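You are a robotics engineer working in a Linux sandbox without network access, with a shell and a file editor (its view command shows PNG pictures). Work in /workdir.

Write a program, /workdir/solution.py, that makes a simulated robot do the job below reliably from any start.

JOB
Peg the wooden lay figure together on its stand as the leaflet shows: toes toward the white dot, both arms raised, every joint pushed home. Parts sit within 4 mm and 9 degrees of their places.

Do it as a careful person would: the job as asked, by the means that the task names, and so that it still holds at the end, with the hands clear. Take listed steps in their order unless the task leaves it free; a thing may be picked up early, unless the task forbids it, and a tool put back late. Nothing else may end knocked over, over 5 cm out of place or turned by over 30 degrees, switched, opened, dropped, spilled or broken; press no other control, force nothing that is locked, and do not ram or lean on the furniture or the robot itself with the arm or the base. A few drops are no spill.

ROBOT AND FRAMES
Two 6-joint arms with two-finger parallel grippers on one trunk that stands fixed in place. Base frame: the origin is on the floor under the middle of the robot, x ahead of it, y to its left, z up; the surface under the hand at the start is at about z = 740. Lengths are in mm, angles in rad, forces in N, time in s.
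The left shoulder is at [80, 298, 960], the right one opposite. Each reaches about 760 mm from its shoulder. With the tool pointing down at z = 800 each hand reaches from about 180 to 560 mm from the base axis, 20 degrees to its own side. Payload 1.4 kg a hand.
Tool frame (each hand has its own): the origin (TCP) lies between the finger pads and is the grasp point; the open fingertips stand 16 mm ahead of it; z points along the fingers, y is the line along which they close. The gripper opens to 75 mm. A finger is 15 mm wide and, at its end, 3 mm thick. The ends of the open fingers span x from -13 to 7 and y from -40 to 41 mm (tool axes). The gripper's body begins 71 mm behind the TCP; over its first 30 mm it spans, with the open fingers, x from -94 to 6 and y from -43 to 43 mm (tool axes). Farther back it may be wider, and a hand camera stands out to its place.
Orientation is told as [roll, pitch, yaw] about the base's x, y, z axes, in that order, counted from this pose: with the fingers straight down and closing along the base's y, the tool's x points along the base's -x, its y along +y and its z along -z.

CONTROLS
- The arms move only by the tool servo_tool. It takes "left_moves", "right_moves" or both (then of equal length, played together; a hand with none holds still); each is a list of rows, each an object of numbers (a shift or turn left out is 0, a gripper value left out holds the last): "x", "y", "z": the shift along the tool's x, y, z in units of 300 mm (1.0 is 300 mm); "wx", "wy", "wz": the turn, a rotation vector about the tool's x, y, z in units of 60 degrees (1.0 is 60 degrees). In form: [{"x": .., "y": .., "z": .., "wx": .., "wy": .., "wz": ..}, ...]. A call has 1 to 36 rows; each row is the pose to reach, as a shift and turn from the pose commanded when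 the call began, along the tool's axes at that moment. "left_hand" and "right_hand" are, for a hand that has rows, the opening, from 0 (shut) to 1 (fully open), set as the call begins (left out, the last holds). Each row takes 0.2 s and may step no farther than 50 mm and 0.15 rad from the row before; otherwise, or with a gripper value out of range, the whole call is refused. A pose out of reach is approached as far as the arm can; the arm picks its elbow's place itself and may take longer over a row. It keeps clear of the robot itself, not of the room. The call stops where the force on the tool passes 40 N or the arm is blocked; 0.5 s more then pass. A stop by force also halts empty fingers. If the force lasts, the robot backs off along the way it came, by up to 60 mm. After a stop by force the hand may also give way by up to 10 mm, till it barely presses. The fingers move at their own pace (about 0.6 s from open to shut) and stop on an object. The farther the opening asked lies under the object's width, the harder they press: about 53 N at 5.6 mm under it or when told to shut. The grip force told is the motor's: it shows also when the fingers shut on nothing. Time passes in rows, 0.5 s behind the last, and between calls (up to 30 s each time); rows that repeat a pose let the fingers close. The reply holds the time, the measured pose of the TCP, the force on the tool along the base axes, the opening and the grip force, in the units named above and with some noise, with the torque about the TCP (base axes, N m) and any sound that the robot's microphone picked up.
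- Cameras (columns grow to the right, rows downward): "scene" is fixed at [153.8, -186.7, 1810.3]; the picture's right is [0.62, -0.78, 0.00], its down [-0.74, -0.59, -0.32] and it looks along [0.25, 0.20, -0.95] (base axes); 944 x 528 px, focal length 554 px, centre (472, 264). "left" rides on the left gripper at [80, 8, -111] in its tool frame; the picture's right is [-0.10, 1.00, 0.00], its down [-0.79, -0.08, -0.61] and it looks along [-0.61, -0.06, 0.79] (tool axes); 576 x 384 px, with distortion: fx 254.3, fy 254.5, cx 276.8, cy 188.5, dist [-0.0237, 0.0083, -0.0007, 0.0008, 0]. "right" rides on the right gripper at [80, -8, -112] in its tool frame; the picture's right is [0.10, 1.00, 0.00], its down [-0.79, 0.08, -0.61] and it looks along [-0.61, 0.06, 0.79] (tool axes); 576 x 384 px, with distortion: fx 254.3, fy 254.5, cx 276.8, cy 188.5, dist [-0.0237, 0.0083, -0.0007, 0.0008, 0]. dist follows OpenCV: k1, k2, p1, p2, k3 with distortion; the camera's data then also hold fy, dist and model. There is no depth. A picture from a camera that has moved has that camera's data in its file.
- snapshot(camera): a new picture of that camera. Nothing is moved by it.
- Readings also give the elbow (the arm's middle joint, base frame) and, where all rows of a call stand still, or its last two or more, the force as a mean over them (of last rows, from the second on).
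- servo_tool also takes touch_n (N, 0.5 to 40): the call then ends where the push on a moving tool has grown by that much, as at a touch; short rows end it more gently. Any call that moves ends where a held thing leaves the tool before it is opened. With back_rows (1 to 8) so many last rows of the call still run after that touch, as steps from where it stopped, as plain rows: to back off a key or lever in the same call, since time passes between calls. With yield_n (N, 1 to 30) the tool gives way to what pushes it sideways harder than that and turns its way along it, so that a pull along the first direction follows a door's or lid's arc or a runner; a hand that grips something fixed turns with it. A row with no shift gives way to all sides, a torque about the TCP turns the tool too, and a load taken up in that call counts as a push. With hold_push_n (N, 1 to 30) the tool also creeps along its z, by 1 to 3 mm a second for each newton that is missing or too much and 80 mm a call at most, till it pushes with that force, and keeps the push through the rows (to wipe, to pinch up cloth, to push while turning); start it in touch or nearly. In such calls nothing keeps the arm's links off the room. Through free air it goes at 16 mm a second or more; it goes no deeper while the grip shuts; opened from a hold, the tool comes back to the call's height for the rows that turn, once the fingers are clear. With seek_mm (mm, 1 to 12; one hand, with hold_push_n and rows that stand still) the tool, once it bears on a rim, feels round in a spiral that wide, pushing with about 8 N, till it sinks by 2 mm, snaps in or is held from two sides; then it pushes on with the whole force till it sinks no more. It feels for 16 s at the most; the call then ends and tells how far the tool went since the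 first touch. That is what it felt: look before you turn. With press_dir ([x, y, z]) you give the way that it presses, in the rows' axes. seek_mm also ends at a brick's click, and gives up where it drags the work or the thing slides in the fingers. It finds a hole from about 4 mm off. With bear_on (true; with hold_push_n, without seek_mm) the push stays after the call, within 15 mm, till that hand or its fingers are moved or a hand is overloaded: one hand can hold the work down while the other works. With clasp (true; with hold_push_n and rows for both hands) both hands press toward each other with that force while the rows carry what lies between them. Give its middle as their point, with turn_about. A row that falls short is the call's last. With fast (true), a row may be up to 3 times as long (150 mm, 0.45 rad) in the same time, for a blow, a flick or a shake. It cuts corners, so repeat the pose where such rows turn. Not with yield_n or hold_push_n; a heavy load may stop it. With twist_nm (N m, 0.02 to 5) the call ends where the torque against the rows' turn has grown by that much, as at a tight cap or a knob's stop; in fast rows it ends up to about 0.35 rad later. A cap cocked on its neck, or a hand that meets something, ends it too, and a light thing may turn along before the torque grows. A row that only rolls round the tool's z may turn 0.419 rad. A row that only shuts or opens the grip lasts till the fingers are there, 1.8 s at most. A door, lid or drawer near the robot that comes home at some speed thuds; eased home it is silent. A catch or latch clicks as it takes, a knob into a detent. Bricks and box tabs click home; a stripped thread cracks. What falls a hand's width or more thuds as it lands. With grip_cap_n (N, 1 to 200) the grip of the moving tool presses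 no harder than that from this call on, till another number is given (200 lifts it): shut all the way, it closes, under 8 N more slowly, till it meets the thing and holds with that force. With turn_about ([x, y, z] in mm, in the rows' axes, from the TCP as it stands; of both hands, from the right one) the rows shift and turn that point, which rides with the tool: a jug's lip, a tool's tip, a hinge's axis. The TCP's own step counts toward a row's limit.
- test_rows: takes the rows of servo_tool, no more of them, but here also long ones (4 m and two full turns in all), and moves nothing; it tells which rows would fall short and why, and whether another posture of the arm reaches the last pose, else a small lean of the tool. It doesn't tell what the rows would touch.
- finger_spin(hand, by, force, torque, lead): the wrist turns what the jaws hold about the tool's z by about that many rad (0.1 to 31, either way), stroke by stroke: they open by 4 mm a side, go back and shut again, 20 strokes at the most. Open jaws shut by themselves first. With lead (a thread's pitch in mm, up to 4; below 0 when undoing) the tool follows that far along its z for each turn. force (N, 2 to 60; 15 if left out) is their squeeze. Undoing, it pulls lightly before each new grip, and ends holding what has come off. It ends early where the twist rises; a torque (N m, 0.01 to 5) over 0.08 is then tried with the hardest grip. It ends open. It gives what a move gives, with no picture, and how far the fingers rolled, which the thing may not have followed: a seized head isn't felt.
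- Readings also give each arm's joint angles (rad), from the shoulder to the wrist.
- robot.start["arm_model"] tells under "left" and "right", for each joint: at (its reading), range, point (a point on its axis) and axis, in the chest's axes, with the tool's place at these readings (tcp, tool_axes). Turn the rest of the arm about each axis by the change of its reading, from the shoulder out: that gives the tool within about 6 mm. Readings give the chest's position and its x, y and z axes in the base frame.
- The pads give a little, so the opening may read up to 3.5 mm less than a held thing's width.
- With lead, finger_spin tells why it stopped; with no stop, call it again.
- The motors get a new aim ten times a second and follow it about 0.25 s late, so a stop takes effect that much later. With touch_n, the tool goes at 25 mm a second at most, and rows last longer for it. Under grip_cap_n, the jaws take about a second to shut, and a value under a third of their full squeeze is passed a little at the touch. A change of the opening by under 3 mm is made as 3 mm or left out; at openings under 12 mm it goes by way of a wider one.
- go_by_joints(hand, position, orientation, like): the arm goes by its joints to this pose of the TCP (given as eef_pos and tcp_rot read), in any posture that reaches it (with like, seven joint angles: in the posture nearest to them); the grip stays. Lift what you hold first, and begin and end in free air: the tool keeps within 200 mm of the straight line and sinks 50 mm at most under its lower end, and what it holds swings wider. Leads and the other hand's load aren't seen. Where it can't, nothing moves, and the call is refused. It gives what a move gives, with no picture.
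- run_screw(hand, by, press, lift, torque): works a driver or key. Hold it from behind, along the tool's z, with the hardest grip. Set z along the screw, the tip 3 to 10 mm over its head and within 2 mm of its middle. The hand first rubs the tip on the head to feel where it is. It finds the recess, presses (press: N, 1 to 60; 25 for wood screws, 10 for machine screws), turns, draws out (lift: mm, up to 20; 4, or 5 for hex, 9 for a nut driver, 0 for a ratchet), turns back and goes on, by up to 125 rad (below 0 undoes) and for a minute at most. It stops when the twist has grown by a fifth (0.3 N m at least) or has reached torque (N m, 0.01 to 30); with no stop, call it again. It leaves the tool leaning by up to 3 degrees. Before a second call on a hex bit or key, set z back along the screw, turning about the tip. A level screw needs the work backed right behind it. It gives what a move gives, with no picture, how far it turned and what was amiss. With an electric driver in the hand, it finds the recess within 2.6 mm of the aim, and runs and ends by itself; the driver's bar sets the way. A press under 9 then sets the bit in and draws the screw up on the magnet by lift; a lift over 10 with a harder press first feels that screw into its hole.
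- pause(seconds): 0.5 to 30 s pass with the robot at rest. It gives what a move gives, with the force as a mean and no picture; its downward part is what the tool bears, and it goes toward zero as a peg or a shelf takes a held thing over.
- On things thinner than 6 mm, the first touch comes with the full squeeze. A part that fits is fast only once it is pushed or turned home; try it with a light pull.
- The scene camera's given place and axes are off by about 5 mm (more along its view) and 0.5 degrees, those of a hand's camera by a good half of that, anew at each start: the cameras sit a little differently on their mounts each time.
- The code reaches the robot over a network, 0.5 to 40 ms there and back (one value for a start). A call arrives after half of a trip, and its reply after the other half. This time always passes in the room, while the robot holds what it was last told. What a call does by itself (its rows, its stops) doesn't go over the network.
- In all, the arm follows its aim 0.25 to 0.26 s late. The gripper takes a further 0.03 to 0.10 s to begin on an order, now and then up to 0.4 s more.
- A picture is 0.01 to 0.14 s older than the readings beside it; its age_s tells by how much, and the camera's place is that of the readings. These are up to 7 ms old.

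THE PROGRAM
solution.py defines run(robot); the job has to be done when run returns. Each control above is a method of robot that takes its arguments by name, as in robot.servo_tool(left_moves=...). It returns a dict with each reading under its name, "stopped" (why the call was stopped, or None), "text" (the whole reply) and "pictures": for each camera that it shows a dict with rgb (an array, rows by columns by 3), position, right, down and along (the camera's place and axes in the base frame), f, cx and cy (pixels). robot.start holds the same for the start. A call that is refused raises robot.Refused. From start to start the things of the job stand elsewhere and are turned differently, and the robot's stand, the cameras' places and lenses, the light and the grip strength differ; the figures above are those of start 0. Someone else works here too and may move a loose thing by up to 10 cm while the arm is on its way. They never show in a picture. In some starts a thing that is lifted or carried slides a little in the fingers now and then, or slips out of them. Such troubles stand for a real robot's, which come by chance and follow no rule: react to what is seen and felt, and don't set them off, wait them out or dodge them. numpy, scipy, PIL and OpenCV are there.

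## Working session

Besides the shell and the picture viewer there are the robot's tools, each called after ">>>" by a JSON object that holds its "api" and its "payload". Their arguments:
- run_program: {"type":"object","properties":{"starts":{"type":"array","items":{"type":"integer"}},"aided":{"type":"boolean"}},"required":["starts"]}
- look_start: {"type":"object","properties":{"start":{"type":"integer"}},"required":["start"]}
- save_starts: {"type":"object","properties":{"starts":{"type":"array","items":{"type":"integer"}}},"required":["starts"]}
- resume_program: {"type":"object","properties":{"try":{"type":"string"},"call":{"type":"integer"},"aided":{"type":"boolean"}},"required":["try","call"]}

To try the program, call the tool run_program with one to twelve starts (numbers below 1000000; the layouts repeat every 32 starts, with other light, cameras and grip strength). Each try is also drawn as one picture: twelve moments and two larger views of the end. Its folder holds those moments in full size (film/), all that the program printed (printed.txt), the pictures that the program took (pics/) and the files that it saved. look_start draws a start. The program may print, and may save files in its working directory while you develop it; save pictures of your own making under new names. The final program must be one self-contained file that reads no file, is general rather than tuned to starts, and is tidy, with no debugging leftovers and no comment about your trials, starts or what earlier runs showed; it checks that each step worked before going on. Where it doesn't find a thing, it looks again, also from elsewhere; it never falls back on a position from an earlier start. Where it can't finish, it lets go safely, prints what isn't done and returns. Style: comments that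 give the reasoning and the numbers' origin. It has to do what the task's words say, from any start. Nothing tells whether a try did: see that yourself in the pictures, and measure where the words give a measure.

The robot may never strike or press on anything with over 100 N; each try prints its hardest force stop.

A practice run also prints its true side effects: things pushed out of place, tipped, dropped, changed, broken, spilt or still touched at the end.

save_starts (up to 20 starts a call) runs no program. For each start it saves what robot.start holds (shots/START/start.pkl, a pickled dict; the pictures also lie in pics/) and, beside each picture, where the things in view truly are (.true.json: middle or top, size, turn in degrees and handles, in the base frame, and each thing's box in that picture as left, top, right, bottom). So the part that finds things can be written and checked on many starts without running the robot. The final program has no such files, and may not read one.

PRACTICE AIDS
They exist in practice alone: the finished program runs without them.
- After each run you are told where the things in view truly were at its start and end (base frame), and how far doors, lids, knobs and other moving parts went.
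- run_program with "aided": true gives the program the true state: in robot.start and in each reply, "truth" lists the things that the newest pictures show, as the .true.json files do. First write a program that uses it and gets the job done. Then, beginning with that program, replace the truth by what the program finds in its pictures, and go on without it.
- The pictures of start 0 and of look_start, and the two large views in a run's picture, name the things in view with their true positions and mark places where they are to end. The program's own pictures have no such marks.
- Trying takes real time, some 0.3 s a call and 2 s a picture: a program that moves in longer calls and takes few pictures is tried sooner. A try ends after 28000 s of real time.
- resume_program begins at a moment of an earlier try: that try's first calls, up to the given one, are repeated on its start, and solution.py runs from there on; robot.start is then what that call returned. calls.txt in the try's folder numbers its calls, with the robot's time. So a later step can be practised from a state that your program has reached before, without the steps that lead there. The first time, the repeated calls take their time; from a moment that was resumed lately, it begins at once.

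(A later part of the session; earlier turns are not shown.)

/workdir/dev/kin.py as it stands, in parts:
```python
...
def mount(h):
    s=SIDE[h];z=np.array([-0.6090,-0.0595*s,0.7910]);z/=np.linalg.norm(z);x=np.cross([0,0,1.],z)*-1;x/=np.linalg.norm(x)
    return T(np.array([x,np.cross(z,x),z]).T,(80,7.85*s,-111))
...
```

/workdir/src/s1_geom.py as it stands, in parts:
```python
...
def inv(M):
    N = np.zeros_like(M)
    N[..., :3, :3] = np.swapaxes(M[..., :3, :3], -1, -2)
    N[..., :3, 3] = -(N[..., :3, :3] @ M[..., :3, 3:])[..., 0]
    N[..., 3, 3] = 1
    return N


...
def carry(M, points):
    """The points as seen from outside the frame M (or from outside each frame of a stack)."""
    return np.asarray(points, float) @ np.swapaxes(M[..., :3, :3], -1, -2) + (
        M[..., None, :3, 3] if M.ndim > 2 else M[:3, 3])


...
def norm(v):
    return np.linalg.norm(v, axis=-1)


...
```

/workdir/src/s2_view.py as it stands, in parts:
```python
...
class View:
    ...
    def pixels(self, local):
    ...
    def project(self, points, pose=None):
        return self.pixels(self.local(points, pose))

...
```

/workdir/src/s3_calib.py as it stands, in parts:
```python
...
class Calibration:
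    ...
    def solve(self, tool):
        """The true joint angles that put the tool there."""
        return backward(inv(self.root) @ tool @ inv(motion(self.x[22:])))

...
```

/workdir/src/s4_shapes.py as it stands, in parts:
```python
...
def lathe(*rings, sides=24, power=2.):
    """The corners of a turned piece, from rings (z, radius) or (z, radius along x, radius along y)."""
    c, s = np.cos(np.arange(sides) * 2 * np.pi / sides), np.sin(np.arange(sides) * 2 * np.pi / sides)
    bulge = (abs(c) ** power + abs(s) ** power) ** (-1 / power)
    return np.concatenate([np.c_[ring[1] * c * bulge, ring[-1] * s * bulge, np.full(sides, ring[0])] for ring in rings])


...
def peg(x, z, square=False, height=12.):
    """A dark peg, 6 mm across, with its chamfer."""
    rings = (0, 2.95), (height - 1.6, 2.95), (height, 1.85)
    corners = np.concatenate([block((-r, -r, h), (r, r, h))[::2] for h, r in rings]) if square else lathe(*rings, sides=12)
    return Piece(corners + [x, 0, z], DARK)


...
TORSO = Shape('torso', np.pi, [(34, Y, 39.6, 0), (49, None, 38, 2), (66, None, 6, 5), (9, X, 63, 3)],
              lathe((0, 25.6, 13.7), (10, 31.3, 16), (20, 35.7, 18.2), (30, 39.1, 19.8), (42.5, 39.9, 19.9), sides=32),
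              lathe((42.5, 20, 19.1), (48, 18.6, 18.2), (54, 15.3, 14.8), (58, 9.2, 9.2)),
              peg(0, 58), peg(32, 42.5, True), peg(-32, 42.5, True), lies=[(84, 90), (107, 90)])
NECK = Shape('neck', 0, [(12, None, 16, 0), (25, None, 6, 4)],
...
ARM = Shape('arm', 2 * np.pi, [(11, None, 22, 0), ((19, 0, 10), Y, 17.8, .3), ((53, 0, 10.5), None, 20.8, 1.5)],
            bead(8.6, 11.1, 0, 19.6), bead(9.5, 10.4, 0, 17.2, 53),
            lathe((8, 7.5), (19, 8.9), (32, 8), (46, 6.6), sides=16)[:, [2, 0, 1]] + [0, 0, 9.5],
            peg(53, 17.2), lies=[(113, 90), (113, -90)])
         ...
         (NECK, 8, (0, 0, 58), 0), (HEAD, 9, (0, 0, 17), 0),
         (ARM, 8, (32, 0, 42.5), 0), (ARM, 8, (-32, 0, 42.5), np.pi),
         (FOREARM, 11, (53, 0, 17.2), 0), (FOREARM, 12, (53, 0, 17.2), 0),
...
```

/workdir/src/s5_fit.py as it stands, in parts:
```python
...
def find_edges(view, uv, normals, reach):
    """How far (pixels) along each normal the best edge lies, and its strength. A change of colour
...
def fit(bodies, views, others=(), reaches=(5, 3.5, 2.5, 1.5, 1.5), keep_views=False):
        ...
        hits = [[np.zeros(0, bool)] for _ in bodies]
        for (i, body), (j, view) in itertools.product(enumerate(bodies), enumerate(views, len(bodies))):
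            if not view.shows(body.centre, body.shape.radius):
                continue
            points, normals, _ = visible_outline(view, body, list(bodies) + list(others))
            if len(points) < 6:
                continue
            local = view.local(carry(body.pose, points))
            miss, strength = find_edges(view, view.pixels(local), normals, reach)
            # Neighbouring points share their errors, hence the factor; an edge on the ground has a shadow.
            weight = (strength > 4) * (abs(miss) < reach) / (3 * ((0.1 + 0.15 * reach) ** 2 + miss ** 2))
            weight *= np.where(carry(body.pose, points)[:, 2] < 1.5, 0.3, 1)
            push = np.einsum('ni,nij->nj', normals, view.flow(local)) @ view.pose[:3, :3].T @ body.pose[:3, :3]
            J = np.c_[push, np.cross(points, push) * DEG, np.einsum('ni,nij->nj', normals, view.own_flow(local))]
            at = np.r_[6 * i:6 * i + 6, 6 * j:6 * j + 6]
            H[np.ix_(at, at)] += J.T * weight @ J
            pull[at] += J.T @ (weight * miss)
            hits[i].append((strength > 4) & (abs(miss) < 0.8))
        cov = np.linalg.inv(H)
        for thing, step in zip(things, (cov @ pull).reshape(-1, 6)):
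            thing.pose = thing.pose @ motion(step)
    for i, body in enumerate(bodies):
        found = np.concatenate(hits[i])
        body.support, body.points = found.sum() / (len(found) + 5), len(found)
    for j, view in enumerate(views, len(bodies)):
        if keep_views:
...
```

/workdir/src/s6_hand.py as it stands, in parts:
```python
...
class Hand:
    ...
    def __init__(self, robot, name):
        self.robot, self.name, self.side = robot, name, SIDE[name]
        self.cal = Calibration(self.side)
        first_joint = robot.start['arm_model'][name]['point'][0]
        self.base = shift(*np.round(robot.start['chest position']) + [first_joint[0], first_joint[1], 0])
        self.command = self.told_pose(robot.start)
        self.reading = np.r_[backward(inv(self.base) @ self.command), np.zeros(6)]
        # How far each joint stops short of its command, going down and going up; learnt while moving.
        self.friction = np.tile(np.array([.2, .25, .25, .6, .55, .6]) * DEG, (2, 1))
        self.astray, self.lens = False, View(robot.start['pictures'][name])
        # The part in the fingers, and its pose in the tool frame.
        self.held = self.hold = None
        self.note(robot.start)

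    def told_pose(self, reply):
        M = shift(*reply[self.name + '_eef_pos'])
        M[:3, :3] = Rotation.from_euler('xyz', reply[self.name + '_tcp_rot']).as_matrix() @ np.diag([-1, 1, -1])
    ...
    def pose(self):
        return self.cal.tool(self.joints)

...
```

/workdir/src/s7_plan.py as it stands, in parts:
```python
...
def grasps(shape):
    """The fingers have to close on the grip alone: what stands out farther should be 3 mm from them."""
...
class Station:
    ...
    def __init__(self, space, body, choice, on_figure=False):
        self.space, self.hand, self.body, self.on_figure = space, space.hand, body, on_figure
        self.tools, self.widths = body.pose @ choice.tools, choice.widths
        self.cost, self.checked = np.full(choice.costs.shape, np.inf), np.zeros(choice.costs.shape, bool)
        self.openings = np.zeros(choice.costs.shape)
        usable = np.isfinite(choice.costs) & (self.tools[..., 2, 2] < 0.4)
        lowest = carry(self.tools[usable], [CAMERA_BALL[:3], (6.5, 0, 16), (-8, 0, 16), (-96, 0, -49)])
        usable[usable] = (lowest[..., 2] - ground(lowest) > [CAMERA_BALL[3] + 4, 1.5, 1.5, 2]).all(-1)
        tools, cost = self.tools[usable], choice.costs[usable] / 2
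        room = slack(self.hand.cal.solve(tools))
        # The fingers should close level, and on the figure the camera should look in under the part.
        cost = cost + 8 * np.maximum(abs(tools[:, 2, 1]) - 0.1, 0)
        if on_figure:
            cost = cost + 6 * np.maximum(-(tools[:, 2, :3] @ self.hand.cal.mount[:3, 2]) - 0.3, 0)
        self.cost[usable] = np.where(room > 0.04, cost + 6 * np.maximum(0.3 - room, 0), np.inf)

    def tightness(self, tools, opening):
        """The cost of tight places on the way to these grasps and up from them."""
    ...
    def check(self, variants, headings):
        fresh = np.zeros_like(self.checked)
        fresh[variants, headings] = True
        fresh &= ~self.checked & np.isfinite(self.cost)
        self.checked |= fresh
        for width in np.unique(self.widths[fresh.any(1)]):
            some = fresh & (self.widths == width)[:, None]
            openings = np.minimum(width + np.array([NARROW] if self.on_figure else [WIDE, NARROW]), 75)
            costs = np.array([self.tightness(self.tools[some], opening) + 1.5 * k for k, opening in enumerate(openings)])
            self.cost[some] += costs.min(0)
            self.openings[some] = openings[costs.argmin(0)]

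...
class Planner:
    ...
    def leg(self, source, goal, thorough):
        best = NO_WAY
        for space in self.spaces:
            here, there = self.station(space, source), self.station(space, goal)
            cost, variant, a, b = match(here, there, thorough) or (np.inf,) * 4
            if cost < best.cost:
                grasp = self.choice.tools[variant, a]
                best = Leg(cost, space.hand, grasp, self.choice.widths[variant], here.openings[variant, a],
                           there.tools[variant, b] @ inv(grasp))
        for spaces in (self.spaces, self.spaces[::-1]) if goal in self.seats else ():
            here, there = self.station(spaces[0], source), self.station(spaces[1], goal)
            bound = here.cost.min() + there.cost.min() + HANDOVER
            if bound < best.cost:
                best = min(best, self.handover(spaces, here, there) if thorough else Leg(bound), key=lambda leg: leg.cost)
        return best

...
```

```bash
cd /workdir; cat src/s9_job*; cat dev/aid.py dev/mk.sh
```

```text
# ---------------------------------------------------------------------------------------------
# The job
# ---------------------------------------------------------------------------------------------

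# The pegs sit loosely, so a part on the figure may be found this far (mm, degrees) from its last place.
WOBBLE = np.array([.8, .8, .4, 1, 1, 1.5])
# The same for a loose part that is seen again, and for a part as the fingers close on it.
AT_REST, IN_GRIP = np.array([2, 2, 1, 2, 2, 4.]), np.array([1.5, 1.5, 1.5, 4, 4, 5])


def entry(step):
    """How far above its seat a part meets the rod or its peg."""
    return {PELVIS: 18., FOOT: 10.}.get(STEPS[step][0], 12.)


class Job(Bench):
    def slot(self, step):
        """A part's place, on what is seated so far."""
        _, below, place, angle = STEPS[step]
        base = self.stand.pose if below is None else self.seated[below].pose if below in self.seated else self.slot(below)
        return base @ shift(*place) @ turn(2, angle)

    def open_steps(self):
        """The steps that the leaflet asks for next: one, or two of a pair."""
        left = [step for step in range(len(STEPS)) if step not in self.seated]
        return [step for step in left if STEPS[step][0] is STEPS[left[0]][0]]

    def planner(self, part, steps, without=()):
        return Planner([self.space(hand, [part, *without], True) for hand in self.hands], part,
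                       [Body(part.shape, self.slot(step)) for step in steps])

    def choose(self):
        """The part to take next, the first leg of its way, and its step; no step if it is only in the way."""
        steps = self.open_steps()
        planners = [self.planner(part, steps) for part in self.loose if part.shape is STEPS[steps[0]][0]]
        direct = {(planner, k): planner.direct([seat]) for planner in planners for k, seat in enumerate(planner.seats)}

        def burden(option):
            """Of a pair, the other part should still get to the other seat."""
            rest = [cost for (planner, k), (cost, _) in direct.items() if planner is not option[0] and k != option[1]]
            return direct[option][0] + 0.7 * min(rest + [12])

        planner, k = min(direct, key=burden)
        cost, chain = direct[planner, k]
        if cost > 2 * STOPOVER:
            for other in planners:
                found = other.indirect((cost, chain))
                if found[0] < cost:
                    (cost, chain), planner = found, other
        if chain:
            return planner.part, planner.leg(*chain[:2], True), [steps[planner.seats.index(chain[-1])]]
        for part in (planner.part for planner in planners):
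            for neighbour in sorted(self.loose, key=lambda body: norm(body.centre - part.centre))[1:4]:
                if self.planner(part, [], [neighbour]).ease() < np.inf and (leg := self.way_aside(neighbour)):
                    return neighbour, leg, []
        raise Trouble(f'no grasp gets the {STEPS[steps[0]][0].name} to its place')

    def way_aside(self, part):
        planner = self.planner(part, [])
        chain = planner.aside()[1]
        return chain and planner.leg(*chain, True)

    def fetch_early(self):
        """Parts close behind the stand are set out in the open while the figure does not yet bar the way."""
        for part in [part for part in self.loose if part.centre[0] > 0 and norm(part.centre[:2]) < 230]:
            last = max(step for step in range(len(STEPS)) if STEPS[step][0] is part.shape)
            spaces = [self.space(hand, [part], True) for hand in self.hands]
            for space in spaces:
                space.balls = np.concatenate([space.balls] + [Body(STEPS[step][0], self.slot(step)).balls for step in range(last)])
            if part not in self.fetched and Planner(spaces, part, []).ease() > 8:
                self.fetched.append(part)
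                if (leg := self.way_aside(part)) and self.pick(part, leg):
                    self.bring(part, [])

    def grip(self, hand, part, view, leg):
        """Closes the fingers on a part, going by where the hand's own pictures show it."""
        def seen():
            return hand.pose @ hand.cal.mount @ inv(view.pose) @ part.pose

        hand.move(seen() @ leg.grasp @ shift(z=-12) if self.other(hand).held is part else backed(seen() @ leg.grasp, 12))
        view, part.spread = self.look(hand), AT_REST
        refit(part, [view], self.loose + self.figure, keep_views=True)
        target = seen()
        hand.move(target @ leg.grasp, 6)
        hand.set_opening(0)
        # The pads give by up to 3.5 mm.
        if not max(leg.width - 4.5, 2) < hand.width < leg.width + 3:
            closed = hand.width
            self.let_go(hand, leg.opening)
            raise Trouble(f'the fingers closed to {closed} mm on the {part.shape.name}, not to {leg.width:.0f}')
        hand.held, hand.hold = part, inv(hand.pose) @ target

    def pick(self, part, leg):
        """Takes a part, unless a last look from close by shows that it has been moved."""
        hand, before, tool = leg.hand, part.pose, part.pose @ leg.grasp
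        self.make_room(hand, [tool, backed(tool, BACK), shift(z=LIFT) @ tool])
        self.travel(hand, hand.cal.solve(backed(tool, BACK)), leg.opening)
        view, part.spread = self.look(hand), AT_REST
        refit(part, [view], self.loose + self.figure, keep_views=True)
        moved = gap(before, part.pose)
        if part.support > THERE and (norm(moved[:3]) > 6 or norm(moved[3:]) > 12):
            return False
        self.loose.remove(part)
        self.last_seen = [part.centre]
        if part.support <= THERE:
            return False
        self.grip(hand, part, view, leg)
        hand.move(shift(z=LIFT) @ hand.pose)
        self.measure_hold(hand)
        return True

    def measure_hold(self, hand):
        """Finds the part in the fingers with the hand's own camera."""
        view, part = self.look(hand), hand.held
        tool, view.cov = view.pose @ inv(hand.cal.mount), np.eye(6) * 1e-6
        part.pose, part.spread = tool @ hand.hold, IN_GRIP
        refit(part, [view], self.figure)
        hand.hold = inv(tool) @ part.pose

    def let_go(self, hand, opening, level=False):
        hand.held = None
        hand.set_opening(min(opening, 75))
        hand.move(hand.pose @ shift(z=-BACK) if level else backed(hand.pose, BACK), 10)

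    def put_down(self, hand, pose):
        part, tool = hand.held, pose @ inv(hand.hold)
        self.make_room(hand, [tool, backed(tool, BACK), shift(z=LIFT) @ tool])
        self.travel(hand, hand.cal.solve(shift(z=LIFT) @ tool))
        self.measure_hold(hand)
        hand.move(shift(z=6) @ pose @ inv(hand.hold))
        hand.slide(pose @ inv(hand.hold))
        part.pose, part.spread = pose, AT_REST
        self.last_seen = [part.centre]
        self.let_go(hand, hand.width + 1.5 + NARROW)
        refit(part, [self.look(hand)], self.loose + self.figure)
        if part.support > THERE:
            self.loose.append(part)

    def hand_over(self, leg):
        giver, taker, part = leg.hand, leg.relay.hand, leg.hand.held
        self.make_room(giver, [leg.pose @ inv(giver.hold)])
        self.travel(giver, giver.cal.solve(leg.pose @ inv(giver.hold)))
        self.travel(taker, taker.cal.solve(leg.pose @ leg.relay.grasp @ shift(z=-BACK)), leg.relay.opening)
        view = self.observe(part, (3, 3, 3, 2.5, 2.5, 2.5), learn=True)[taker]
        taker.move(taker.pose @ taker.cal.mount @ inv(view.pose) @ part.pose @ leg.relay.grasp @ shift(z=-28))
        view = self.observe(part, (2, 2, 2, 1.5, 1.5, 1.5))[taker]
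        if part.support < THERE:
            taker.move(taker.pose @ shift(z=28 - BACK))
            raise Trouble(f'the {part.shape.name} does not show in the {giver.name} hand')
        self.grip(taker, part, view, leg.relay)
        self.let_go(giver, giver.width + 1.5 + NARROW, level=True)
        self.measure_hold(taker)

    def post(self, hand, tools, joint):
        """A posture from which the other hand's camera sees a joint across this hand's line of sight."""
        watcher, part = self.other(hand), Body(hand.held.shape, tools[0] @ hand.hold)
        space = self.space(watcher, alone=True)
        space.balls = np.concatenate([space.balls] + [hand.bulk(q) + [0, 0, 0, 5] for q in hand.cal.solve(tools)])
        swing, dip, distance = grid(np.arange(-70, 71, 10), (-10, 0, 10, 20, 30, 42), (190, 225, 265, 310)).T
        heading = heading_to(watcher, joint) + swing * DEG
        poses = sight(watcher, joint, distance, heading, dip * DEG, 15 * DEG)
        joints = watcher.cal.solve(poses)
        own = unit((joint - (tools[0] @ hand.cal.mount)[:3, 3])[:2])
        across = abs(np.cos(heading) * own[1] - np.sin(heading) * own[0])
        merits = (across + .1) * np.cos(dip * DEG) / distance / (1 + 0.1 * norm(joints - watcher.joints))
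        order = np.argsort(-merits)
        order = order[slack(joints[order]) > 0.08][:200]
        order = order[space.clearance(joints[order], 75) > 16][:30]
        if not len(order):
            raise NoWay(f'the {watcher.name} camera finds no place to watch from')
        view = copy.copy(watcher.lens)
        view.own_jaws = [Body(jaw_shape(75, False), inv(watcher.cal.mount))]
        view.other_jaws = [Body(jaw_shape(round(hand.width), True), tools[0])]
        near = [body for body in self.figure if norm(body.centre - joint) < body.shape.radius + 30]

        def worth(k):
            view.pose = poses[k] @ watcher.cal.mount
            seen = [carry(body.pose, visible_outline(view, body, [part] + self.figure + self.loose)[0])
                    for body in [part] + near]
            above, *below = [(norm(points - joint) < 45).sum() for points in seen]
            return merits[k] / np.sqrt(1 / (above + .1) + 1 / (sum(below) + .1))

        return joints[max(order, key=worth)]

    def observe(self, part, spread, learn=False):
        """Fits a part and the figure near it to a picture from each hand."""
        views = {hand: self.look(hand, learn=learn) for hand in self.hands}
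        for view in views.values():
            view.cov = view.cov + np.diag([.5, .5, .5, .1, .1, .1]) ** 2
        holder = [hand for hand in self.hands if hand.held is part]
        if holder:
            part.pose = holder[0].pose @ holder[0].hold
        part.spread = np.array(spread, float)
        near = [body for body in self.figure if norm(body.centre - part.centre) < body.shape.radius + 130]
        fit([part] + near, list(views.values()), self.loose + [body for body in self.figure if body not in near],
            (8, 5, 3.5, 2.5, 1.5, 1.5) if learn else (5, 3, 1.5, 1.5), keep_views=True)
        if holder:
            holder[0].hold = inv(holder[0].pose) @ part.pose
        return views

    def seat(self, hand, step, pose):
        """Lowers the held part onto its peg. Both cameras guide it, since the socket only catches
        the peg within about 1.5 mm and the loose figure gives way to a part that has missed."""
        part, top = hand.held, entry(step)
        twist = turn(2, gap(self.slot(step), pose)[5] * DEG)

        def tool(z, slot=None):
            return (self.slot(step) if slot is None else slot) @ shift(z=z) @ twist @ inv(hand.hold)

        def error():
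            return gap(self.slot(step), part.pose @ inv(twist))

        # Legs and arms come in from the outside, away from the rod and the head.
        out = self.slot(step)[:3, 3] * [1, 1, 0]
        aside = shift(*10 * unit(out) * (10 < norm(out) < 50))
        tools = np.array([tool(top + 4), tool(0), aside @ tool(top + 14), backed(tool(0), BACK)])
        post = self.post(hand, tools, self.slot(step)[:3, 3] + top * UP)
        self.make_room(hand, tools)
        self.travel(hand, hand.cal.solve(tools[2]))
        self.travel(self.other(hand), post, 75)
        self.observe(part, (2, 2, 2, 2.5, 2.5, 3), learn=True)
        way = np.where(SIDEWAYS, np.where(hand.reading[6:] < 0, -1, 1), np.sign(np.subtract(*hand.cal.solve(tools[1::-1]))))
        # A part that is held up slips outward, and it jams on the near side of the chamfer. So it aims short.
        rigid = STEPS[step][1] is None
        short = np.r_[-(0.9 if rigid else 0.5) * hand.skid(self.slot(step)[:3, 3] + top * UP), 0]
        for attempt in range(5):
            for _ in range(5):
                hand.creep(shift(*short) @ tool(top + 4), way)
                self.observe(part, (1.5, 1.5, 1.5, 1, 1, 2))
                miss = error()
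                if norm(miss[:2] - (short @ self.slot(step)[:3, :3])[:2]) < 1 and norm(miss[3:5]) < 1.5 and \
                        (abs(miss[5]) < 2.5 or not part.shape.period):
                    break
            slot, resting, lean = self.slot(step), [body.pose for body in self.figure], short
            for _ in range(3 if rigid else 1):
                hand.slide(shift(*lean) @ tool(top - 5, slot))
                self.observe(part, (1.5, 1.5, 1.5, 1, 1, 2))
                miss = error()
                if miss[2] < top - 2.7:
                    break
                off = slot[:3, :2] @ miss[:2]
                lean = lean - off * min(1.3, 3 / norm(off))
            for body, pose in zip(self.figure, resting):
                body.pose = pose
            if miss[2] < top - 2.7:
                break
            hand.slide(tool(top + 7), 4)
        else:
            raise Trouble(f'the {part.shape.name} does not find its peg')
        hand.slide(tool(0, slot))
        part.pose, self.seated[step] = slot @ twist, part
        self.let_go(hand, hand.width + 1.5 + NARROW)
        del self.seated[step]
        self.observe(part, (1, 1, 2, 1.5, 1.5, 3))
        miss = error()
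        if part.support < THERE or norm(miss[:3]) > 2.5 or norm(miss[3:5 + bool(part.shape.period)]) > 7:
            raise Trouble(f'the {part.shape.name} is not home: off by {miss.round(1)}')
        part.pose, part.spread = part.pose @ inv(twist), WOBBLE
        if part.shape.period < 3:
            # Its own turn tells nothing, or too little; what goes on top follows the figure's.
            part.pose, part.spread = part.pose @ turn(2, -miss[5] * DEG), WOBBLE * [1, 1, 1, 1, 1, .01]
        self.seated[step] = part

    def bring(self, part, steps):
        """Takes a held part to the seat of one of the steps, or else puts it down. Its way is planned
        anew from how it has come to lie in the fingers."""
        for passes in range(3):
            planner = self.planner(part, steps if passes < 2 else [])
            cost, chain = planner.direct()
            if planner.seats and cost > 2 * STOPOVER:
                cost, chain = planner.indirect((cost, chain))
            chain = chain or planner.aside()[1]
            if chain is None:
                raise Trouble(f'the {part.shape.name} can be put nowhere as it is held')
            leg = planner.leg(*chain[:2], True)
            if leg.relay:
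                self.hand_over(leg)
            elif chain[1] in planner.seats:
                return self.seat(leg.hand, steps[planner.seats.index(chain[1])], leg.pose)
            else:
                return self.put_down(leg.hand, leg.pose)

    def advance(self):
        """Takes one part, to its seat or to a place on its way there."""
        self.search()
        part, leg, steps = self.choose()
        if self.pick(part, leg):
            self.bring(part, steps)


import traceback,resource
def deg(x): return round(float(x)/DEG)
_follow=Hand.follow
def follow(s,rows,*a,**k):
    _follow(s,rows,*a,**k);s.track=(s.pose[:3,3]-s.cal.tool(rows[-1])[:3,3])
Hand.follow=follow
_so=Hand.set_opening
def set_opening(s,o):
    p=s.pose;_so(s,o)
    if o==0: say('   close: track',s.track.round(1),'moved',(s.pose-p)[:3,3].round(1),'F',s.force)
Hand.set_opening=set_opening
class Aid(Job):
    origin=None;step=None
    def seen(s,since=0):
        return list({(t['name'],tuple(t['centre'])):t for e in LOG[since:] for t in e['r'].get('truth',[]) if e['kind']!='start'}.values())
    def at(s): return 'call %d t %.0f'%(s.robot.n,next((e['r']['clock'] for e in LOG[::-1] if e['r'].get('clock') is not None),0))
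    def show(s,r=100,c=(0,0)):
        if s.origin is not None: say('   truth',*['%s(%d %d %d y%d t%d)'%(t['name'][7:11],*np.round(np.array(t['centre'])-s.origin),t['yaw'],t['tilt']) for t in sorted(s.seen(-2),key=lambda t:t['centre'][2]) if t['name'][7:] in BYNAME and norm((np.array(t['centre'])-s.origin)[:2]-c[:2])<r])
    def start(s):
        s.get_bearings();T=s.seen();b=[t for t in T if t['name']=='figure stand']
        s.origin=np.array([*b[0]['centre'][:2],751.]) if b else np.r_[np.median([min((np.array(t['centre'])-b.centre for t in T if t['name'][7:]==b.shape.name),key=lambda d:norm(d[:2]+s.hands[0].from_base[:2,3])) for b in s.loose if any(t['name'][7:]==b.shape.name for t in T)],0)[:2].round(),751]
        say('origin',s.origin,len(s.loose),'stand',gap(turn(2,-np.pi/2),s.stand.pose),'%.2f'%s.stand.support,s.at())
    def take_stock(s,views):
        k=len(s.loose);m=[x.name for x in s.missing];Job.take_stock(s,views)
        say('STOCK',len(views),'views; wanted',m if len(m)<6 else len(m),'found',len(s.loose)-k,*['%s(%d %d t%d s%.2f)'%(b.shape.name[:4],*b.centre[:2],deg(b.tilt),b.support) for b in s.loose[k:] if len(m)<6 or b.support<.8 or b.tilt>.1],s.at())
    def pick(s,part,leg):
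        say('PICK',part.shape.name,leg.hand.name,part.centre.round(),'pitch',deg(np.arccos(-leg.grasp[2,2])),'w %.0f/%.0f'%(leg.width,leg.opening),'cost %.1f'%leg.cost,s.at());p0=part.pose
        s.step=None
        try: r=Job.pick(s,part,leg)
        finally:
            if STRIP: flush('p%04d'%s.robot.n)
        if r: say('   width',leg.hand.width,'hold',gap(inv(leg.grasp),leg.hand.hold).round(1),'%.2f'%part.support)
        else: say('   not taken',gap(p0,part.pose).round(1),'%.2f'%part.support,part.points)
        return r
    def grip(s,hand,part,view,leg):
        say('   grip; support %.2f'%part.support,part.points);s.show(25,part.centre);tile(view,part.centre,[part],'g%d'%s.robot.n);return Job.grip(s,hand,part,view,leg)
    def look(s,*a,**k):
        s.view=Job.look(s,*a,**k);return s.view
    def measure_hold(s,h):
        p=h.hold;Job.measure_hold(s,h);say('   hold change',gap(p,h.hold).round(1),'%.2f'%h.held.support);s.show(30,h.held.centre);tile(s.view,h.held.centre,[h.held],'h%d'%s.robot.n)
    def put_down(s,h,pose):
        p=h.held;say('   put down at',pose[:3,3].round(),s.at());Job.put_down(s,h,pose);say('   ',gap(pose,p.pose).round(1),'%.2f'%p.support);s.show(25,p.centre);tile(s.view,p.centre,[p],'d%d'%s.robot.n);flush('d%04d'%s.robot.n)
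    def hand_over(s,leg):
        say('   hand over; pitch',deg(np.arccos(-leg.relay.grasp[2,2])),s.at());s.step=None
        try: Job.hand_over(s,leg)
        finally: flush('o%04d'%s.robot.n)
        h=leg.relay.hand;say('   width',h.width,leg.relay.width,'hold',gap(inv(leg.relay.grasp),h.hold).round(1),'%.2f'%h.held.support)
    def seat(s,h,step,pose):
        s.step=step;s.twist=turn(2,gap(s.slot(step),pose)[5]*DEG);say('   SEAT',step,s.at())
        try: Job.seat(s,h,step,pose)
        finally: s.show(120);flush('s%04d_%02d'%(s.robot.n,step))
    def observe(s,part,spread,learn=False):
        if s.step is None:
            p0=part.pose;views=Job.observe(s,part,spread,learn);say('     o',gap(p0,part.pose).round(1),'%.2f'%part.support)
            for v in views.values(): tile(v,part.centre,[part],'%d'%s.robot.n)
            return views
        par=s.seated.get(STEPS[s.step][1],s.stand);p0=par.pose;views=Job.observe(s,part,spread,learn);h=[x for x in s.hands if x.held is part]
        say('     e',gap(s.slot(s.step),part.pose@inv(s.twist)).round(1),'%.2f'%part.support,'par',gap(p0,par.pose).round(1),'%.2f'%par.support,*(('F',h[0].force.round(),'tr',(h[0].track@s.slot(s.step)[:3,:3]).round(1)) if h else ()))
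        for v in views.values(): tile(v,s.slot(s.step)[:3,3]+[0,0,10],[part]+s.figure,'%d'%s.robot.n)
        return views
RESUME=None;LAST=17
def run(robot):
    robot=Rec(robot)
    if RESUME: s=undump(RESUME,robot);robot.n=s.n;robot.last=robot.start
    else: s=Aid(robot);s.start();s.search();s.fetch_early()
    for k in range(40):
        if len(s.seated)>=LAST: break
        s.n=robot.n;s.view=None;dump(s,'call%04d.pkl'%s.n)
        try: s.advance()
        except Trouble as e:
            say('TROUBLE',e,s.at());print(e,len(s.seated));break
        except Exception:
            say(traceback.format_exc());print('crash');break
    else: print('out of rounds')
    say('END',len(s.seated),s.at(),'cpu %.0f'%time.process_time(),'MB',resource.getrusage(0).ru_maxrss//1024);save()
#!/bin/bash
cd /workdir; (echo "import os;os.environ['OMP_NUM_THREADS']='1';os.environ['OPENBLAS_NUM_THREADS']='1'"; cat src/s*.py; for f in "$@"; do cat dev/$f.py; echo; done) > solution.py
mkdir -p /tmp/imp; cd /tmp/imp; python3 -c "exec(compile(open('/workdir/solution.py').read(),'solution.py','exec')); print('import ok')"
```

```bash
cd /workdir; cat dev/rec.py dev/state.py dev/tiles.py dev/sum.py dev/sim.py dev/lib.py dev/offline.py; ls runs/018_start0 | head -50; nproc; free -m
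```

```text
import pickle,time
LOG=[]
class Rec:
    """records every call"""
    def __init__(s,robot):
        s._r=robot;s.start=robot.start;s.Refused=robot.Refused;s.n=0;s.tag='';LOG.append(dict(kind='start',r=robot.start))
    def __getattr__(s,name):
        def call(**kw):
            t=time.time();r=getattr(s._r,name)(**kw);s.n+=1;s.last=r
            LOG.append(dict(kind=name,kw=kw,r={k:v for k,v in r.items() if k!="pictures"},n=s.n,real=time.time()-t,tag=s.tag));return r
        return call
def save(): pickle.dump(LOG,open('log.pkl','wb'))
OUT=open('out.txt','w')
def say(*a): print(*a,file=OUT,flush=True)
np.set_printoptions(precision=2,suppress=True,linewidth=170)
def extra(r): return [l for l in r['text'].split('\n') if not l.startswith(('clock','left_','right_','chest','stops so','left joints','right joints'))]
import io
class _P(pickle.Pickler):
    def persistent_id(s,o):
        if isinstance(o,Rec): return ('robot',)
        if isinstance(o,Shape): return ('jaws',)+o.key if o.name=='gripper' else ('shape',o.name)
        if isinstance(o,type) and o.__name__ in globals() and globals()[o.__name__] is o and o.__module__ not in('numpy','builtins') and not o.__module__.startswith('scipy'): return ('class',o.__name__)
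    def reducer_override(s,o):
        if isinstance(o,(Bench,Hand,Calibration,Body,View)):
            d=dict(o.__dict__)
            if isinstance(o,View): d['cache']={}
            return (copyreg._reconstructor,(type(o),object,None),d)
        return NotImplemented
import copyreg
def dump(obj,name):
    with open(name,'wb') as f: _P(f).dump(obj)
def undump(name,robot):
    class U(pickle.Unpickler):
        def persistent_load(s,p):
            if p[0]=='robot': return robot
            if p[0]=='jaws': return jaw_shape(*p[1:])
            if p[0]=='shape': return {x.name:x for x in SHAPES+[STAND]}[p[1]]
            return globals()[p[1]]
    return U(open(name,'rb')).load()

_js=jaw_shape
def jaw_shape(*k):
    x=_js(*k);x.key=k;return x
CEN={'foot':(0,-14,16.5),'arm':(26.2,0,14.5)}
BYNAME={s.name:s for s in SHAPES+[STAND]}
def crop(v,c,r,n=300):
    eye=v.pose[:3,3];d=c-eye;L=norm(d);d=d/L;right=unit(np.cross(d,UP));down=np.cross(d,right)
    g=(np.arange(n)-(n-1)/2)/(n/2)*r;P=c+g[None,:,None]*right+g[:,None,None]*down
    uv=v.project(P).astype(np.float32)
    return cv2.remap(v.rgb,uv[...,0],uv[...,1],cv2.INTER_CUBIC),(lambda Q:(lambda q:np.stack([q@right,q@down],-1)/(q@d)[...,None]*L/r*(n/2)+(n-1)/2)(Q-eye))
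STRIP=[]
def tile(v,c,bodies,text,r=50,n=220):
    im,pr=crop(v,c,r,n)
    for b in bodies:
        if not v.shows(b.centre,b.shape.radius): continue
        for q in pr(carry(b.pose,visible_outline(v,b,bodies,5)[0])): cv2.circle(im,tuple(np.round(q*16).astype(int).tolist()),9,(0,255,0),-1,cv2.LINE_AA,4)
    cv2.putText(im,text,(3,14),0,.45,(255,255,0),1);STRIP.append(im)
def flush(name,n=6):
    if not STRIP: return
    while len(STRIP)%n: STRIP.append(STRIP[0]*0)
    cv2.imwrite(name+'.jpg',np.vstack([np.hstack(STRIP[i:i+n]) for i in range(0,len(STRIP),n)])[...,::-1]);STRIP.clear()
import sys,re
# one line per pick/seat
for run in sys.argv[1:]:
    print('==',run);line=''
    for l in open('/workdir/runs/%s/out.txt'%run):
        l=re.sub(r'\s+',' ',l).replace('[ ','[').replace(' ]',']').replace('. ',' ').replace('.]',']').strip()
        if l.startswith('PICK'):
            if line: print(line)
            m=re.match(r'PICK (\w+).* (left|right) .*pitch (\d+) w (\d+).*call (\d+)',l);line='%s %s%s p%s w%s'%(m[5],m[1][:5],m[2][0].upper(),m[3],m[4])
        elif l.startswith('width'): line+=' '+l.replace('width ','=').replace('hold ','')
        elif l.startswith('SEAT'): line+=' S%s:'%l.split()[1]
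        elif l.startswith('e '):
            v=[float(x) for x in re.match(r'e \[(.*?)\]',l)[1].split()]
            line+=' %.1f,%.1f,%.0f'%tuple(v[:3]) if 'F' in l else ' | %.1f,%.1f,%.1f'%tuple(v[:3])
        elif l.startswith(('put down','hand over','not taken')): line+=' '+l[:(9 if l[0]!='n' else 60)]
        elif l.startswith(('TROUBLE','END','STOCK','Trace','RECOVER','AUDIT')): 
            if line: print(line);line=''
            print(l[:200])
    if line: print(line)
"""kinematic dry run of the planning with perfect sight"""
exec(open('/workdir/dev/offline.py').read())
CEN={'foot':(0,-14,16.5),'arm':(26.2,0,14.5)};BYNAME={s.name:s for s in SHAPES}
STANDS={0:(508,80),1:(610,80),2:(560,80),3:(560,80),8:(560,80),4:(460,80),5:(410,-70),6:(410,80),7:(500,-20),9:(460,30),10:(560,-120),11:(560,-20),14:(560,-20),12:(510,80),15:(510,80),13:(510,20)}
class R:
    start=FakeRobot.start
class DHand(Hand):
    rows=0
    def follow(s,rows,opening=None,learn=0):
        DHand.rows+=len(rows)+3.5;s.reading=s.plan_motors(np.array(rows))[1]
        if opening is not None: s.width=opening
    def set_opening(s,o): DHand.rows+=5;s.width=o or s.want-1.5
class Dry(Job):
    def look(s,h,picture=None,learn=True):
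        v=copy.copy(h.lens);v.pose=h.pose@h.cal.mount;return v
    def grip(s,hand,part,view,leg):
        hand.want=leg.width;s.log.append('%s%s%.0f'%(part.shape.name[:4],hand.name[0].upper(),np.degrees(np.arccos(-leg.grasp[2,2]))));Job.grip(s,hand,part,view,leg)
    def put_down(s,h,b): s.log[-1]+='(down)';return Job.put_down(s,h,b)
    def hand_over(s,leg): s.log[-1]+='(over)';return Job.hand_over(s,leg)
def fit(bodies,*a,**k):
    for b in bodies: b.support=1
def scene(n,rng=None):
    o=np.array([*STANDS[n],751.])
    s=Dry(R);s.log=[];s.fetched=[];s.hands=[DHand(R,x) for x in SIDE]
    for h in s.hands: h.cal.first_root=shift(60-o[0],300*h.side-o[1],209);h.reading=h.plan_motors(s.parking(h)[None])[1]
    if os.path.exists('/workdir/dev/found%d.pkl'%n):
        F,L=pickle.load(open('/workdir/dev/found%d.pkl'%n,'rb'));s.leaflet=leaflet_box(L);s.loose=[Body(BYNAME[a],b,c) for a,b,c in F];return s,o
    s.leaflet=leaflet_box(LEAFLET)
    for t in things(n):
        if t['name'][7:] in BYNAME:
            sh=BYNAME[t['name'][7:]];c=np.array(t['centre'])-o
            s.loose.append(Body(sh,shift(c[0],c[1],ground(c))@turn(2,t['yaw']*DEG)@sh.rests[t['tilt']>60]))
    rng=np.random.default_rng(n)
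    while s.missing:
        c=rng.uniform([-200,-350],[80,350]);sh=s.missing[0]
        if min(norm(p.centre[:2]-c) for p in s.loose)>60 and norm(c)>120: s.loose.append(Body(sh,shift(*c)@turn(2,c[0])@sh.rests[0]))
    return s,o
if __name__=='__main__':
  for n in map(int,sys.argv[1:]):
    s,o=scene(n);t=time.time();DHand.rows=0
    s.fetch_early()
    for k in range(40):
        if len(s.seated)==17: break
        try: s.advance()
        except Trouble as e:
            st=s.open_steps()[0];s.log.append('\n   !!%s\n'%e);sh=STEPS[st][0]
            if not any(h.held for h in s.hands) and not s.missing: s.loose.remove([p for p in s.loose if p.shape is sh][0])
            for h in s.hands: h.held=None;h.width=75;h.reading=h.plan_motors(s.parking(h)[None])[1]
            s.seated[st]=Body(sh,s.slot(st))
    print(n,o[:2],'cpu %.0f robot %.0f'%(time.time()-t,DHand.rows*.2),' '.join(s.log),flush=True)
import os,sys,glob,pickle,time
os.environ['OMP_NUM_THREADS']='1';os.environ['OPENBLAS_NUM_THREADS']='1'
for f in sorted(glob.glob('/workdir/src/s*.py')): exec(compile(open(f).read(),f,'exec'))
np.set_printoptions(precision=2,suppress=True,linewidth=170)
def load(run): return pickle.load(open('/workdir/runs/%s/log.pkl'%run,'rb'))
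def sheet(ims,n,name='a',f=1):
    ims=[cv2.resize(i,None,fx=f,fy=f,interpolation=cv2.INTER_CUBIC if f>1 else cv2.INTER_AREA) if f!=1 else i for i in ims]
    H=max(i.shape[0] for i in ims);W=max(i.shape[1] for i in ims)
    ims=[cv2.copyMakeBorder(i if i.ndim==3 else np.dstack([i]*3),0,H-i.shape[0],0,W-i.shape[1],0) for i in ims]
    while len(ims)%n: ims.append(ims[0]*0)
    cv2.imwrite('/workdir/v/%s.png'%name,np.vstack([np.hstack(ims[i:i+n]) for i in range(0,len(ims),n)])[...,::-1])
def views(run):
    D=pickle.load(open('/workdir/runs/%s/views.pkl'%run,'rb'));out=[]
    for d in D['views']:
        v=View.__new__(View);v.__dict__.update(d);v.cache={};out.append(v)
    D['views']=out;return D
def tpose(D,t):
    st=[u for u in D['truth'] if u['name']=='figure board'][0]
    return np.array(t['centre'])-[st['centre'][0]+60,st['centre'][1],751]
def crop(v,c,r,n=300):
    """upright virtual pinhole view toward c, half width r mm"""
    eye=v.pose[:3,3];d=c-eye;L=norm(d);d=d/L;right=unit(np.cross(d,UP));down=np.cross(d,right)
    g=(np.arange(n)-(n-1)/2)/(n/2)*r;P=c+g[None,:,None]*right+g[:,None,None]*down
    uv=v.project(P).astype(np.float32)
    return cv2.remap(v.rgb,uv[...,0],uv[...,1],cv2.INTER_CUBIC),(lambda Q:(lambda q:np.stack([q@right,q@down],-1)/(q@d)[...,None]*L/r*(n/2)+(n-1)/2)(Q-eye))

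def recal(run):
    D=views(run)
    for n in SIDE:
        c=Calibration(SIDE[n]);c.mount=D['cal'][n]['mount'];vs=[v for v in D['views'] if v.name==n]
        for v in vs:
            c.place(v);v.ev=match_pins(v,6 if len(c.evidence)<2 else 4)
            if v.ev: c.learn(v.reading,v.ev)
        for v in vs:
            c.place(v)
            if v.ev: apply_evidence(v,v.ev)
        print(n,len(c.evidence),len(vs),c.x);D['cal'][n]=c.__dict__
    for v in D['views']: v.cache={}
    D['views']=[v.__dict__ for v in D['views']];pickle.dump(D,open('/workdir/runs/%s/views.pkl'%run,'wb'))

class _U(pickle.Unpickler):
    def persistent_load(s,p):
        if p[0]=='robot': return None
        if p[0]=='jaws': return jaw_shape(*p[1:])
        if p[0]=='shape': return {x.name:x for x in SHAPES+[STAND]}[p[1]]
        return globals().get(p[1],Bench)
def undump(f): return _U(open('/workdir/runs/'+f,'rb')).load()
exec(open('/workdir/dev/lib.py').read())
import json
def things(s):
    seen={}
    for c in ['scene','left','right']:
        for t in json.load(open('/workdir/shots/%d/pics/000_%s.true.json'%(s,c)))['things']: seen[(t['name'],tuple(t['centre']))]=t
    return list(seen.values())
class FakeRobot:
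    start=pickle.load(open('/workdir/shots/0/start.pkl','rb'))
def fake_hands(sx,sy):
    H=[Hand(FakeRobot,n) for n in SIDE]
    for h in H: h.cal.first_root=shift(60-sx,300*h.side-sy,960-751)
    return H
def slot_poses():
    F=turn(2,-np.pi/2);P=[]
    for sh,par,off,yaw in STEPS: P.append((F if par is None else P[par])@shift(*off)@turn(2,yaw))
    return F,P
call0043.pkl
call0087.pkl
call0103.pkl
call0142.pkl
call0169.pkl
call0193.pkl
call0236.pkl
call0260.pkl
call0287.pkl
call0328.pkl
calls.txt
d0103.jpg
film
film.png
log.pkl
out.txt
p0052.jpg
p0095.jpg
p0112.jpg
p0151.jpg
p0177.jpg
p0201.jpg
p0244.jpg
p0268.jpg
p0296.jpg
p0336.jpg
pics
printed.txt
s0087_01.jpg
s0142_00.jpg
s0169_02.jpg
s0193_03.jpg
s0236_04.jpg
s0260_05.jpg
s0287_06.jpg
s0328_07.jpg
s0378_08.jpg
solution.py
2
               total        used        free      shared  buff/cache   available
Mem:            3984         314        3548          13         344        3670
Swap:              0           0           0
```

```bash
cd /workdir; python3 dev/sum.py 018_start13 | cut -c1-220
```

```text
== 018_start13
STOCK 24 views; wanted 17 found 17 foot(67 120 t2 s0.72) arm(136 269 t4 s0.62) call 53 t 90
53 footR p60 w6 =4.5 [-0.2 -0.6 1.6 -1 0.8 1.6] 0.88 S0: 12.5,-0.9,22 2.4,-2.0,11 -0.4,-1.4,14 0.8,-1.8,13 0.9,-2.4,12 0.0,-0.4,14 0.0,-0.3,7 | 0.1,-0.1,-1.4
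88 footL p52 w6 =4.5 [-0.5 -0.2 1 -0.3 1 1.1] 0.89 S1: -11.8,-0.8,24 1.2,-3.4,14 -0.4,-2.8,13 -1.1,-1.1,14 0.0,-0.2,6 | 0.3,0.1,-1.1
118 shinR p52 w19 =17.4 [-4.1 0 0.1 0.3 3.6 0.1] 0.86 S2: 12.0,0.1,27 -1.7,-0.4,17 0.8,1.2,16 0.7,-1.0,13 0.2,0.1,7 | 0.1,-0.3,0.4
148 shinL p52 w19 =17.4 [-1.5 -0.9 -0.7 0 0.8 0.2] 0.93 S3: -12.1,0.2,27 -2.1,1.3,17 -0.7,-0.1,15 -0.8,0.6,6 | -0.1,-0.3,-0.2
176 thighR p52 w26 =24.3 [0.1 0.1 0.5 -0.6 0.6 -0.1] 0.91 S4: 13.2,0.2,22 1.4,-1.8,12 1.6,-0.1,13 1.1,-0.2,14 0.3,-0.5,7 | 0.3,-0.0,0.5
206 thighL p52 w26 =24.3 [-0.4 0.9 -0.1 1.2 0.4 -0] 0.94 S5: -11.9,3.1,25 -0.3,0.9,16 -0.1,-0.9,16 -0.2,-0.3,7 | 0.1,-0.1,0.3
233 pelviL p38 w67 =65.4 [0.1 1.2 -1.9 1.1 -0.2 -0.9] 0.87 S6: 1.0,-3.4,32 -0.8,-4.1,18 -1.1,-1.8,21 -1.1,-2.5,21 -1.5,-1.9,21 -0.1,-0.9,23 0.9,-1.0,14 | 0.2,0.3,-0.5
269 waistR p45 w31 =28.8 [1.5 -0.9 1.7 0.8 0.6 -2.3] 0.88 S7: 4.0,2.5,27 0.6,-0.0,14 -0.1,0.2,7 | 0.0,0.1,0.3
293 torsoL p0 w40 =38.1 [-1.8 -0.5 0.4 -0.7 0.6 0.1] 0.84 put down 
309 torsoL p60 w40 =39.0 [-1.6 0.5 -1.8 0.6 -0.2 -0.5] 0.82 S8: -2.7,2.1,26 -2.5,-1.2,13 -0.4,-0.3,14 -0.5,0.2,7 | 0.0,-0.3,0.4
335 neckL p45 w16 =15.3 [-0.2 -0.6 0.3 -0.1 1.4 -0.1] 0.90 S9: -3.1,1.0,26 0.6,-1.0,16 -2.2,0.0,15 -0.4,-1.2,16 -0.1,0.3,6 | -0.0,0.3,-0.6
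365 headL p52 w33 =31.2 [-0.7 -1.5 0.7 -3.8 1.9 0.1] 0.90 S10: -0.1,0.6,25 0.7,-1.1,14 0.2,0.6,18 -0.0,-1.5,16 -1.4,-1.5,17 -0.2,-1.6,16 0.8,-1.6,13 -0.7,0.5,16 0.2,-0.2,7 | -0.1,0.0,0.5
408 armR p52 w22 =20.4 [0.2 -0.8 0.4 -7.3 0.3 0.3] 0.81 S11: 9.6,-2.5,26 0.7,-0.1,15 0.1,-0.1,5 | 0.1,0.3,-2.2
432 armL p38 w18 =15.6 [-0.5 0.1 0.4 -2.2 0.6 -1.6] 0.82 put down 
447 armL p52 w22 =20.4 [0.6 0.2 2.8 1 0.3 1.5] 0.87 S12: 11.3,-0.8,26 -0.1,-0.3,14 0.3,0.3,7 | 0.1,-0.6,-2.9
TROUBLE the arm is not home: off by [0.1 -0.6 -2.9 -0.3 -0 -1] call 471 t 631
END 12 call 471 t 631 cpu 97 MB 591
```

```bash
cd /workdir; rm -rf dev/src_old3; cp -r src dev/src_old3; python3 - <<'E'
import re
def sub(f,a,b,n=1):
    s=open(f).read();assert s.count(a)>=1,(f,a);assert n==0 or s.count(a)==n,(f,a,s.count(a));open(f,'w').write(s.replace(a,b))
f='src/s4_shapes.py'
sub(f,"(30, 39.1, 19.8), (42.5, 39.9, 19.9), sides=32)","(30, 39.1, 19.8), (40, 39.9, 19.9), sides=32)")
sub(f,"lathe((42.5, 20, 19.1), (48,","lathe((40, 20, 19.1), (48,")
sub(f,"peg(32, 42.5, True), peg(-32, 42.5, True)","peg(32, 40, True, 13.5), peg(-32, 40, True, 13.5)")
sub(f,"(ARM, 8, (32, 0, 42.5), 0), (ARM, 8, (-32, 0, 42.5), np.pi)","(ARM, 8, (32, 0, 40), 0), (ARM, 8, (-32, 0, 40), np.pi)")
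f='src/s5_fit.py'
sub(f,"""            miss, strength = find_edges(view, view.pixels(local), normals, reach)
""","""            uv = view.pixels(local)
            miss, strength = find_edges(view, uv, normals, reach)
""")
sub(f,"""            at = np.r_[6 * i:6 * i + 6, 6 * j:6 * j + 6]
            H[np.ix_(at, at)] += J.T * weight @ J
            pull[at] += J.T @ (weight * miss)
""","""            # An outline may come out 2 % or 0.3 pixels too large or small; that says little about distance.
            swell = np.c_[0.02 * ((uv - view.project(body.centre)) * normals).sum(1), np.full(len(uv), 0.3)]
            weighed = J.T * weight
            weighed -= weighed @ swell @ np.linalg.solve(swell.T * weight @ swell + np.eye(2), swell.T * weight)
            at = np.r_[6 * i:6 * i + 6, 6 * j:6 * j + 6]
            H[np.ix_(at, at)] += weighed @ J
            pull[at] += weighed @ miss
""")
f='src/s7_plan.py'
sub(f,"""        self.tools, self.widths = body.pose @ choice.tools, choice.widths
""","""        self.grasps, self.widths = choice.tools, choice.widths
""")
sub(f,"""(self.tools[..., 2, 2] < 0.4)
        lowest = carry(self.tools[usable], [""","""(self.grasps[..., :3, 2] @ body.pose[2, :3] < 0.4)
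        lowest = carry(body.pose @ self.grasps[usable], [""")
sub(f,"tools, cost = self.tools[usable], choice.costs[usable] / 2","tools, cost = body.pose @ self.grasps[usable], choice.costs[usable] / 2")
sub(f,"""            cost = cost + 6 * np.maximum(-(tools[:, 2, :3] @ self.hand.cal.mount[:3, 2]) - 0.3, 0)
""","""            cost = cost + 9 * np.maximum(-(tools[:, 2, :3] @ self.hand.cal.mount[:3, 2]) - 0.2, 0)
        # What has failed is tried again only if nothing much different serves.
        for failed in self.hand.failed:
            cost = cost + 7 * np.exp(-(norm(tools[:, :3, 3] - failed[:3, 3]) / 30) ** 2 -
                                     ((tools[:, :3, :3] - failed[:3, :3]) ** 2).sum((1, 2)) / 0.3)
""")
sub(f,"""            costs = np.array([self.tightness(self.tools[some], opening) + 1.5 * k for k, opening in enumerate(openings)])
""","""            tools = self.body.pose @ self.grasps[some]
            costs = np.array([self.tightness(tools, opening) + 1.5 * k for k, opening in enumerate(openings)])
""")
sub(f,"there.tools[variant, b] @ inv(grasp))","goal.pose @ self.choice.tools[variant, b] @ inv(grasp))")
f='src/s6_hand.py'
sub(f,"""        self.held = self.hold = None
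""","""        self.held = self.hold = None
        # How far the camera has proved to be off since the arm last travelled; the tool pose that the
        # hand is making for, and those at which something has gone wrong.
        self.drift, self.aim, self.failed = None, None, []
""")
E
grep -n "torso" runs/018_start0/out.txt | cut -c1-200 | tail -8; python3 dev/sum.py 018_start0 018_start9 | cut -c1-260 | grep -i "torso\|neck\|TROU"
```

```text
143:PICK torso left [-169.  363.   34.] pitch 52 w 38/58 cost 6.5 call 328 t 435
164:TROUBLE the torso does not find its peg call 378 t 483
328 torsoL p52 w38 =38.6 [1 0 0.8 -0.4 -0.6 0.2] 0.89 S8: -0.2,1.0,27 -1.4,-0.0,13 0.1,-0.3,14 0.6,-0.3,11 -0.1,-0.8,13 0.0,-0.3,12 -0.6,-0.7,14 -0.4,0.8,11 0.4,0.4,15 0.2,1.5,11 0.4,-0.3,14 0.2,1.4,11
TROUBLE the torso does not find its peg call 378 t 483
325 torsoL p45 w40 =38.1 [-1.1 -0.2 3.1 -0 2 0.1] 0.82 put down 
340 torsoL p45 w40 =38.5 [-0.7 0.8 0.9 1.5 0.3 0] 0.84 S8: -1.1,-2.4,25 -1.7,-1.7,15 -0.7,-0.3,15 -0.3,0.8,6 | -0.1,-0.3,0.4
367 neckL p38 w16 =15.4 [-1.1 -0.3 -0.7 0.3 1.5 0.1] 0.84 S9:
TROUBLE the neck has left the left hand call 377 t 492
```

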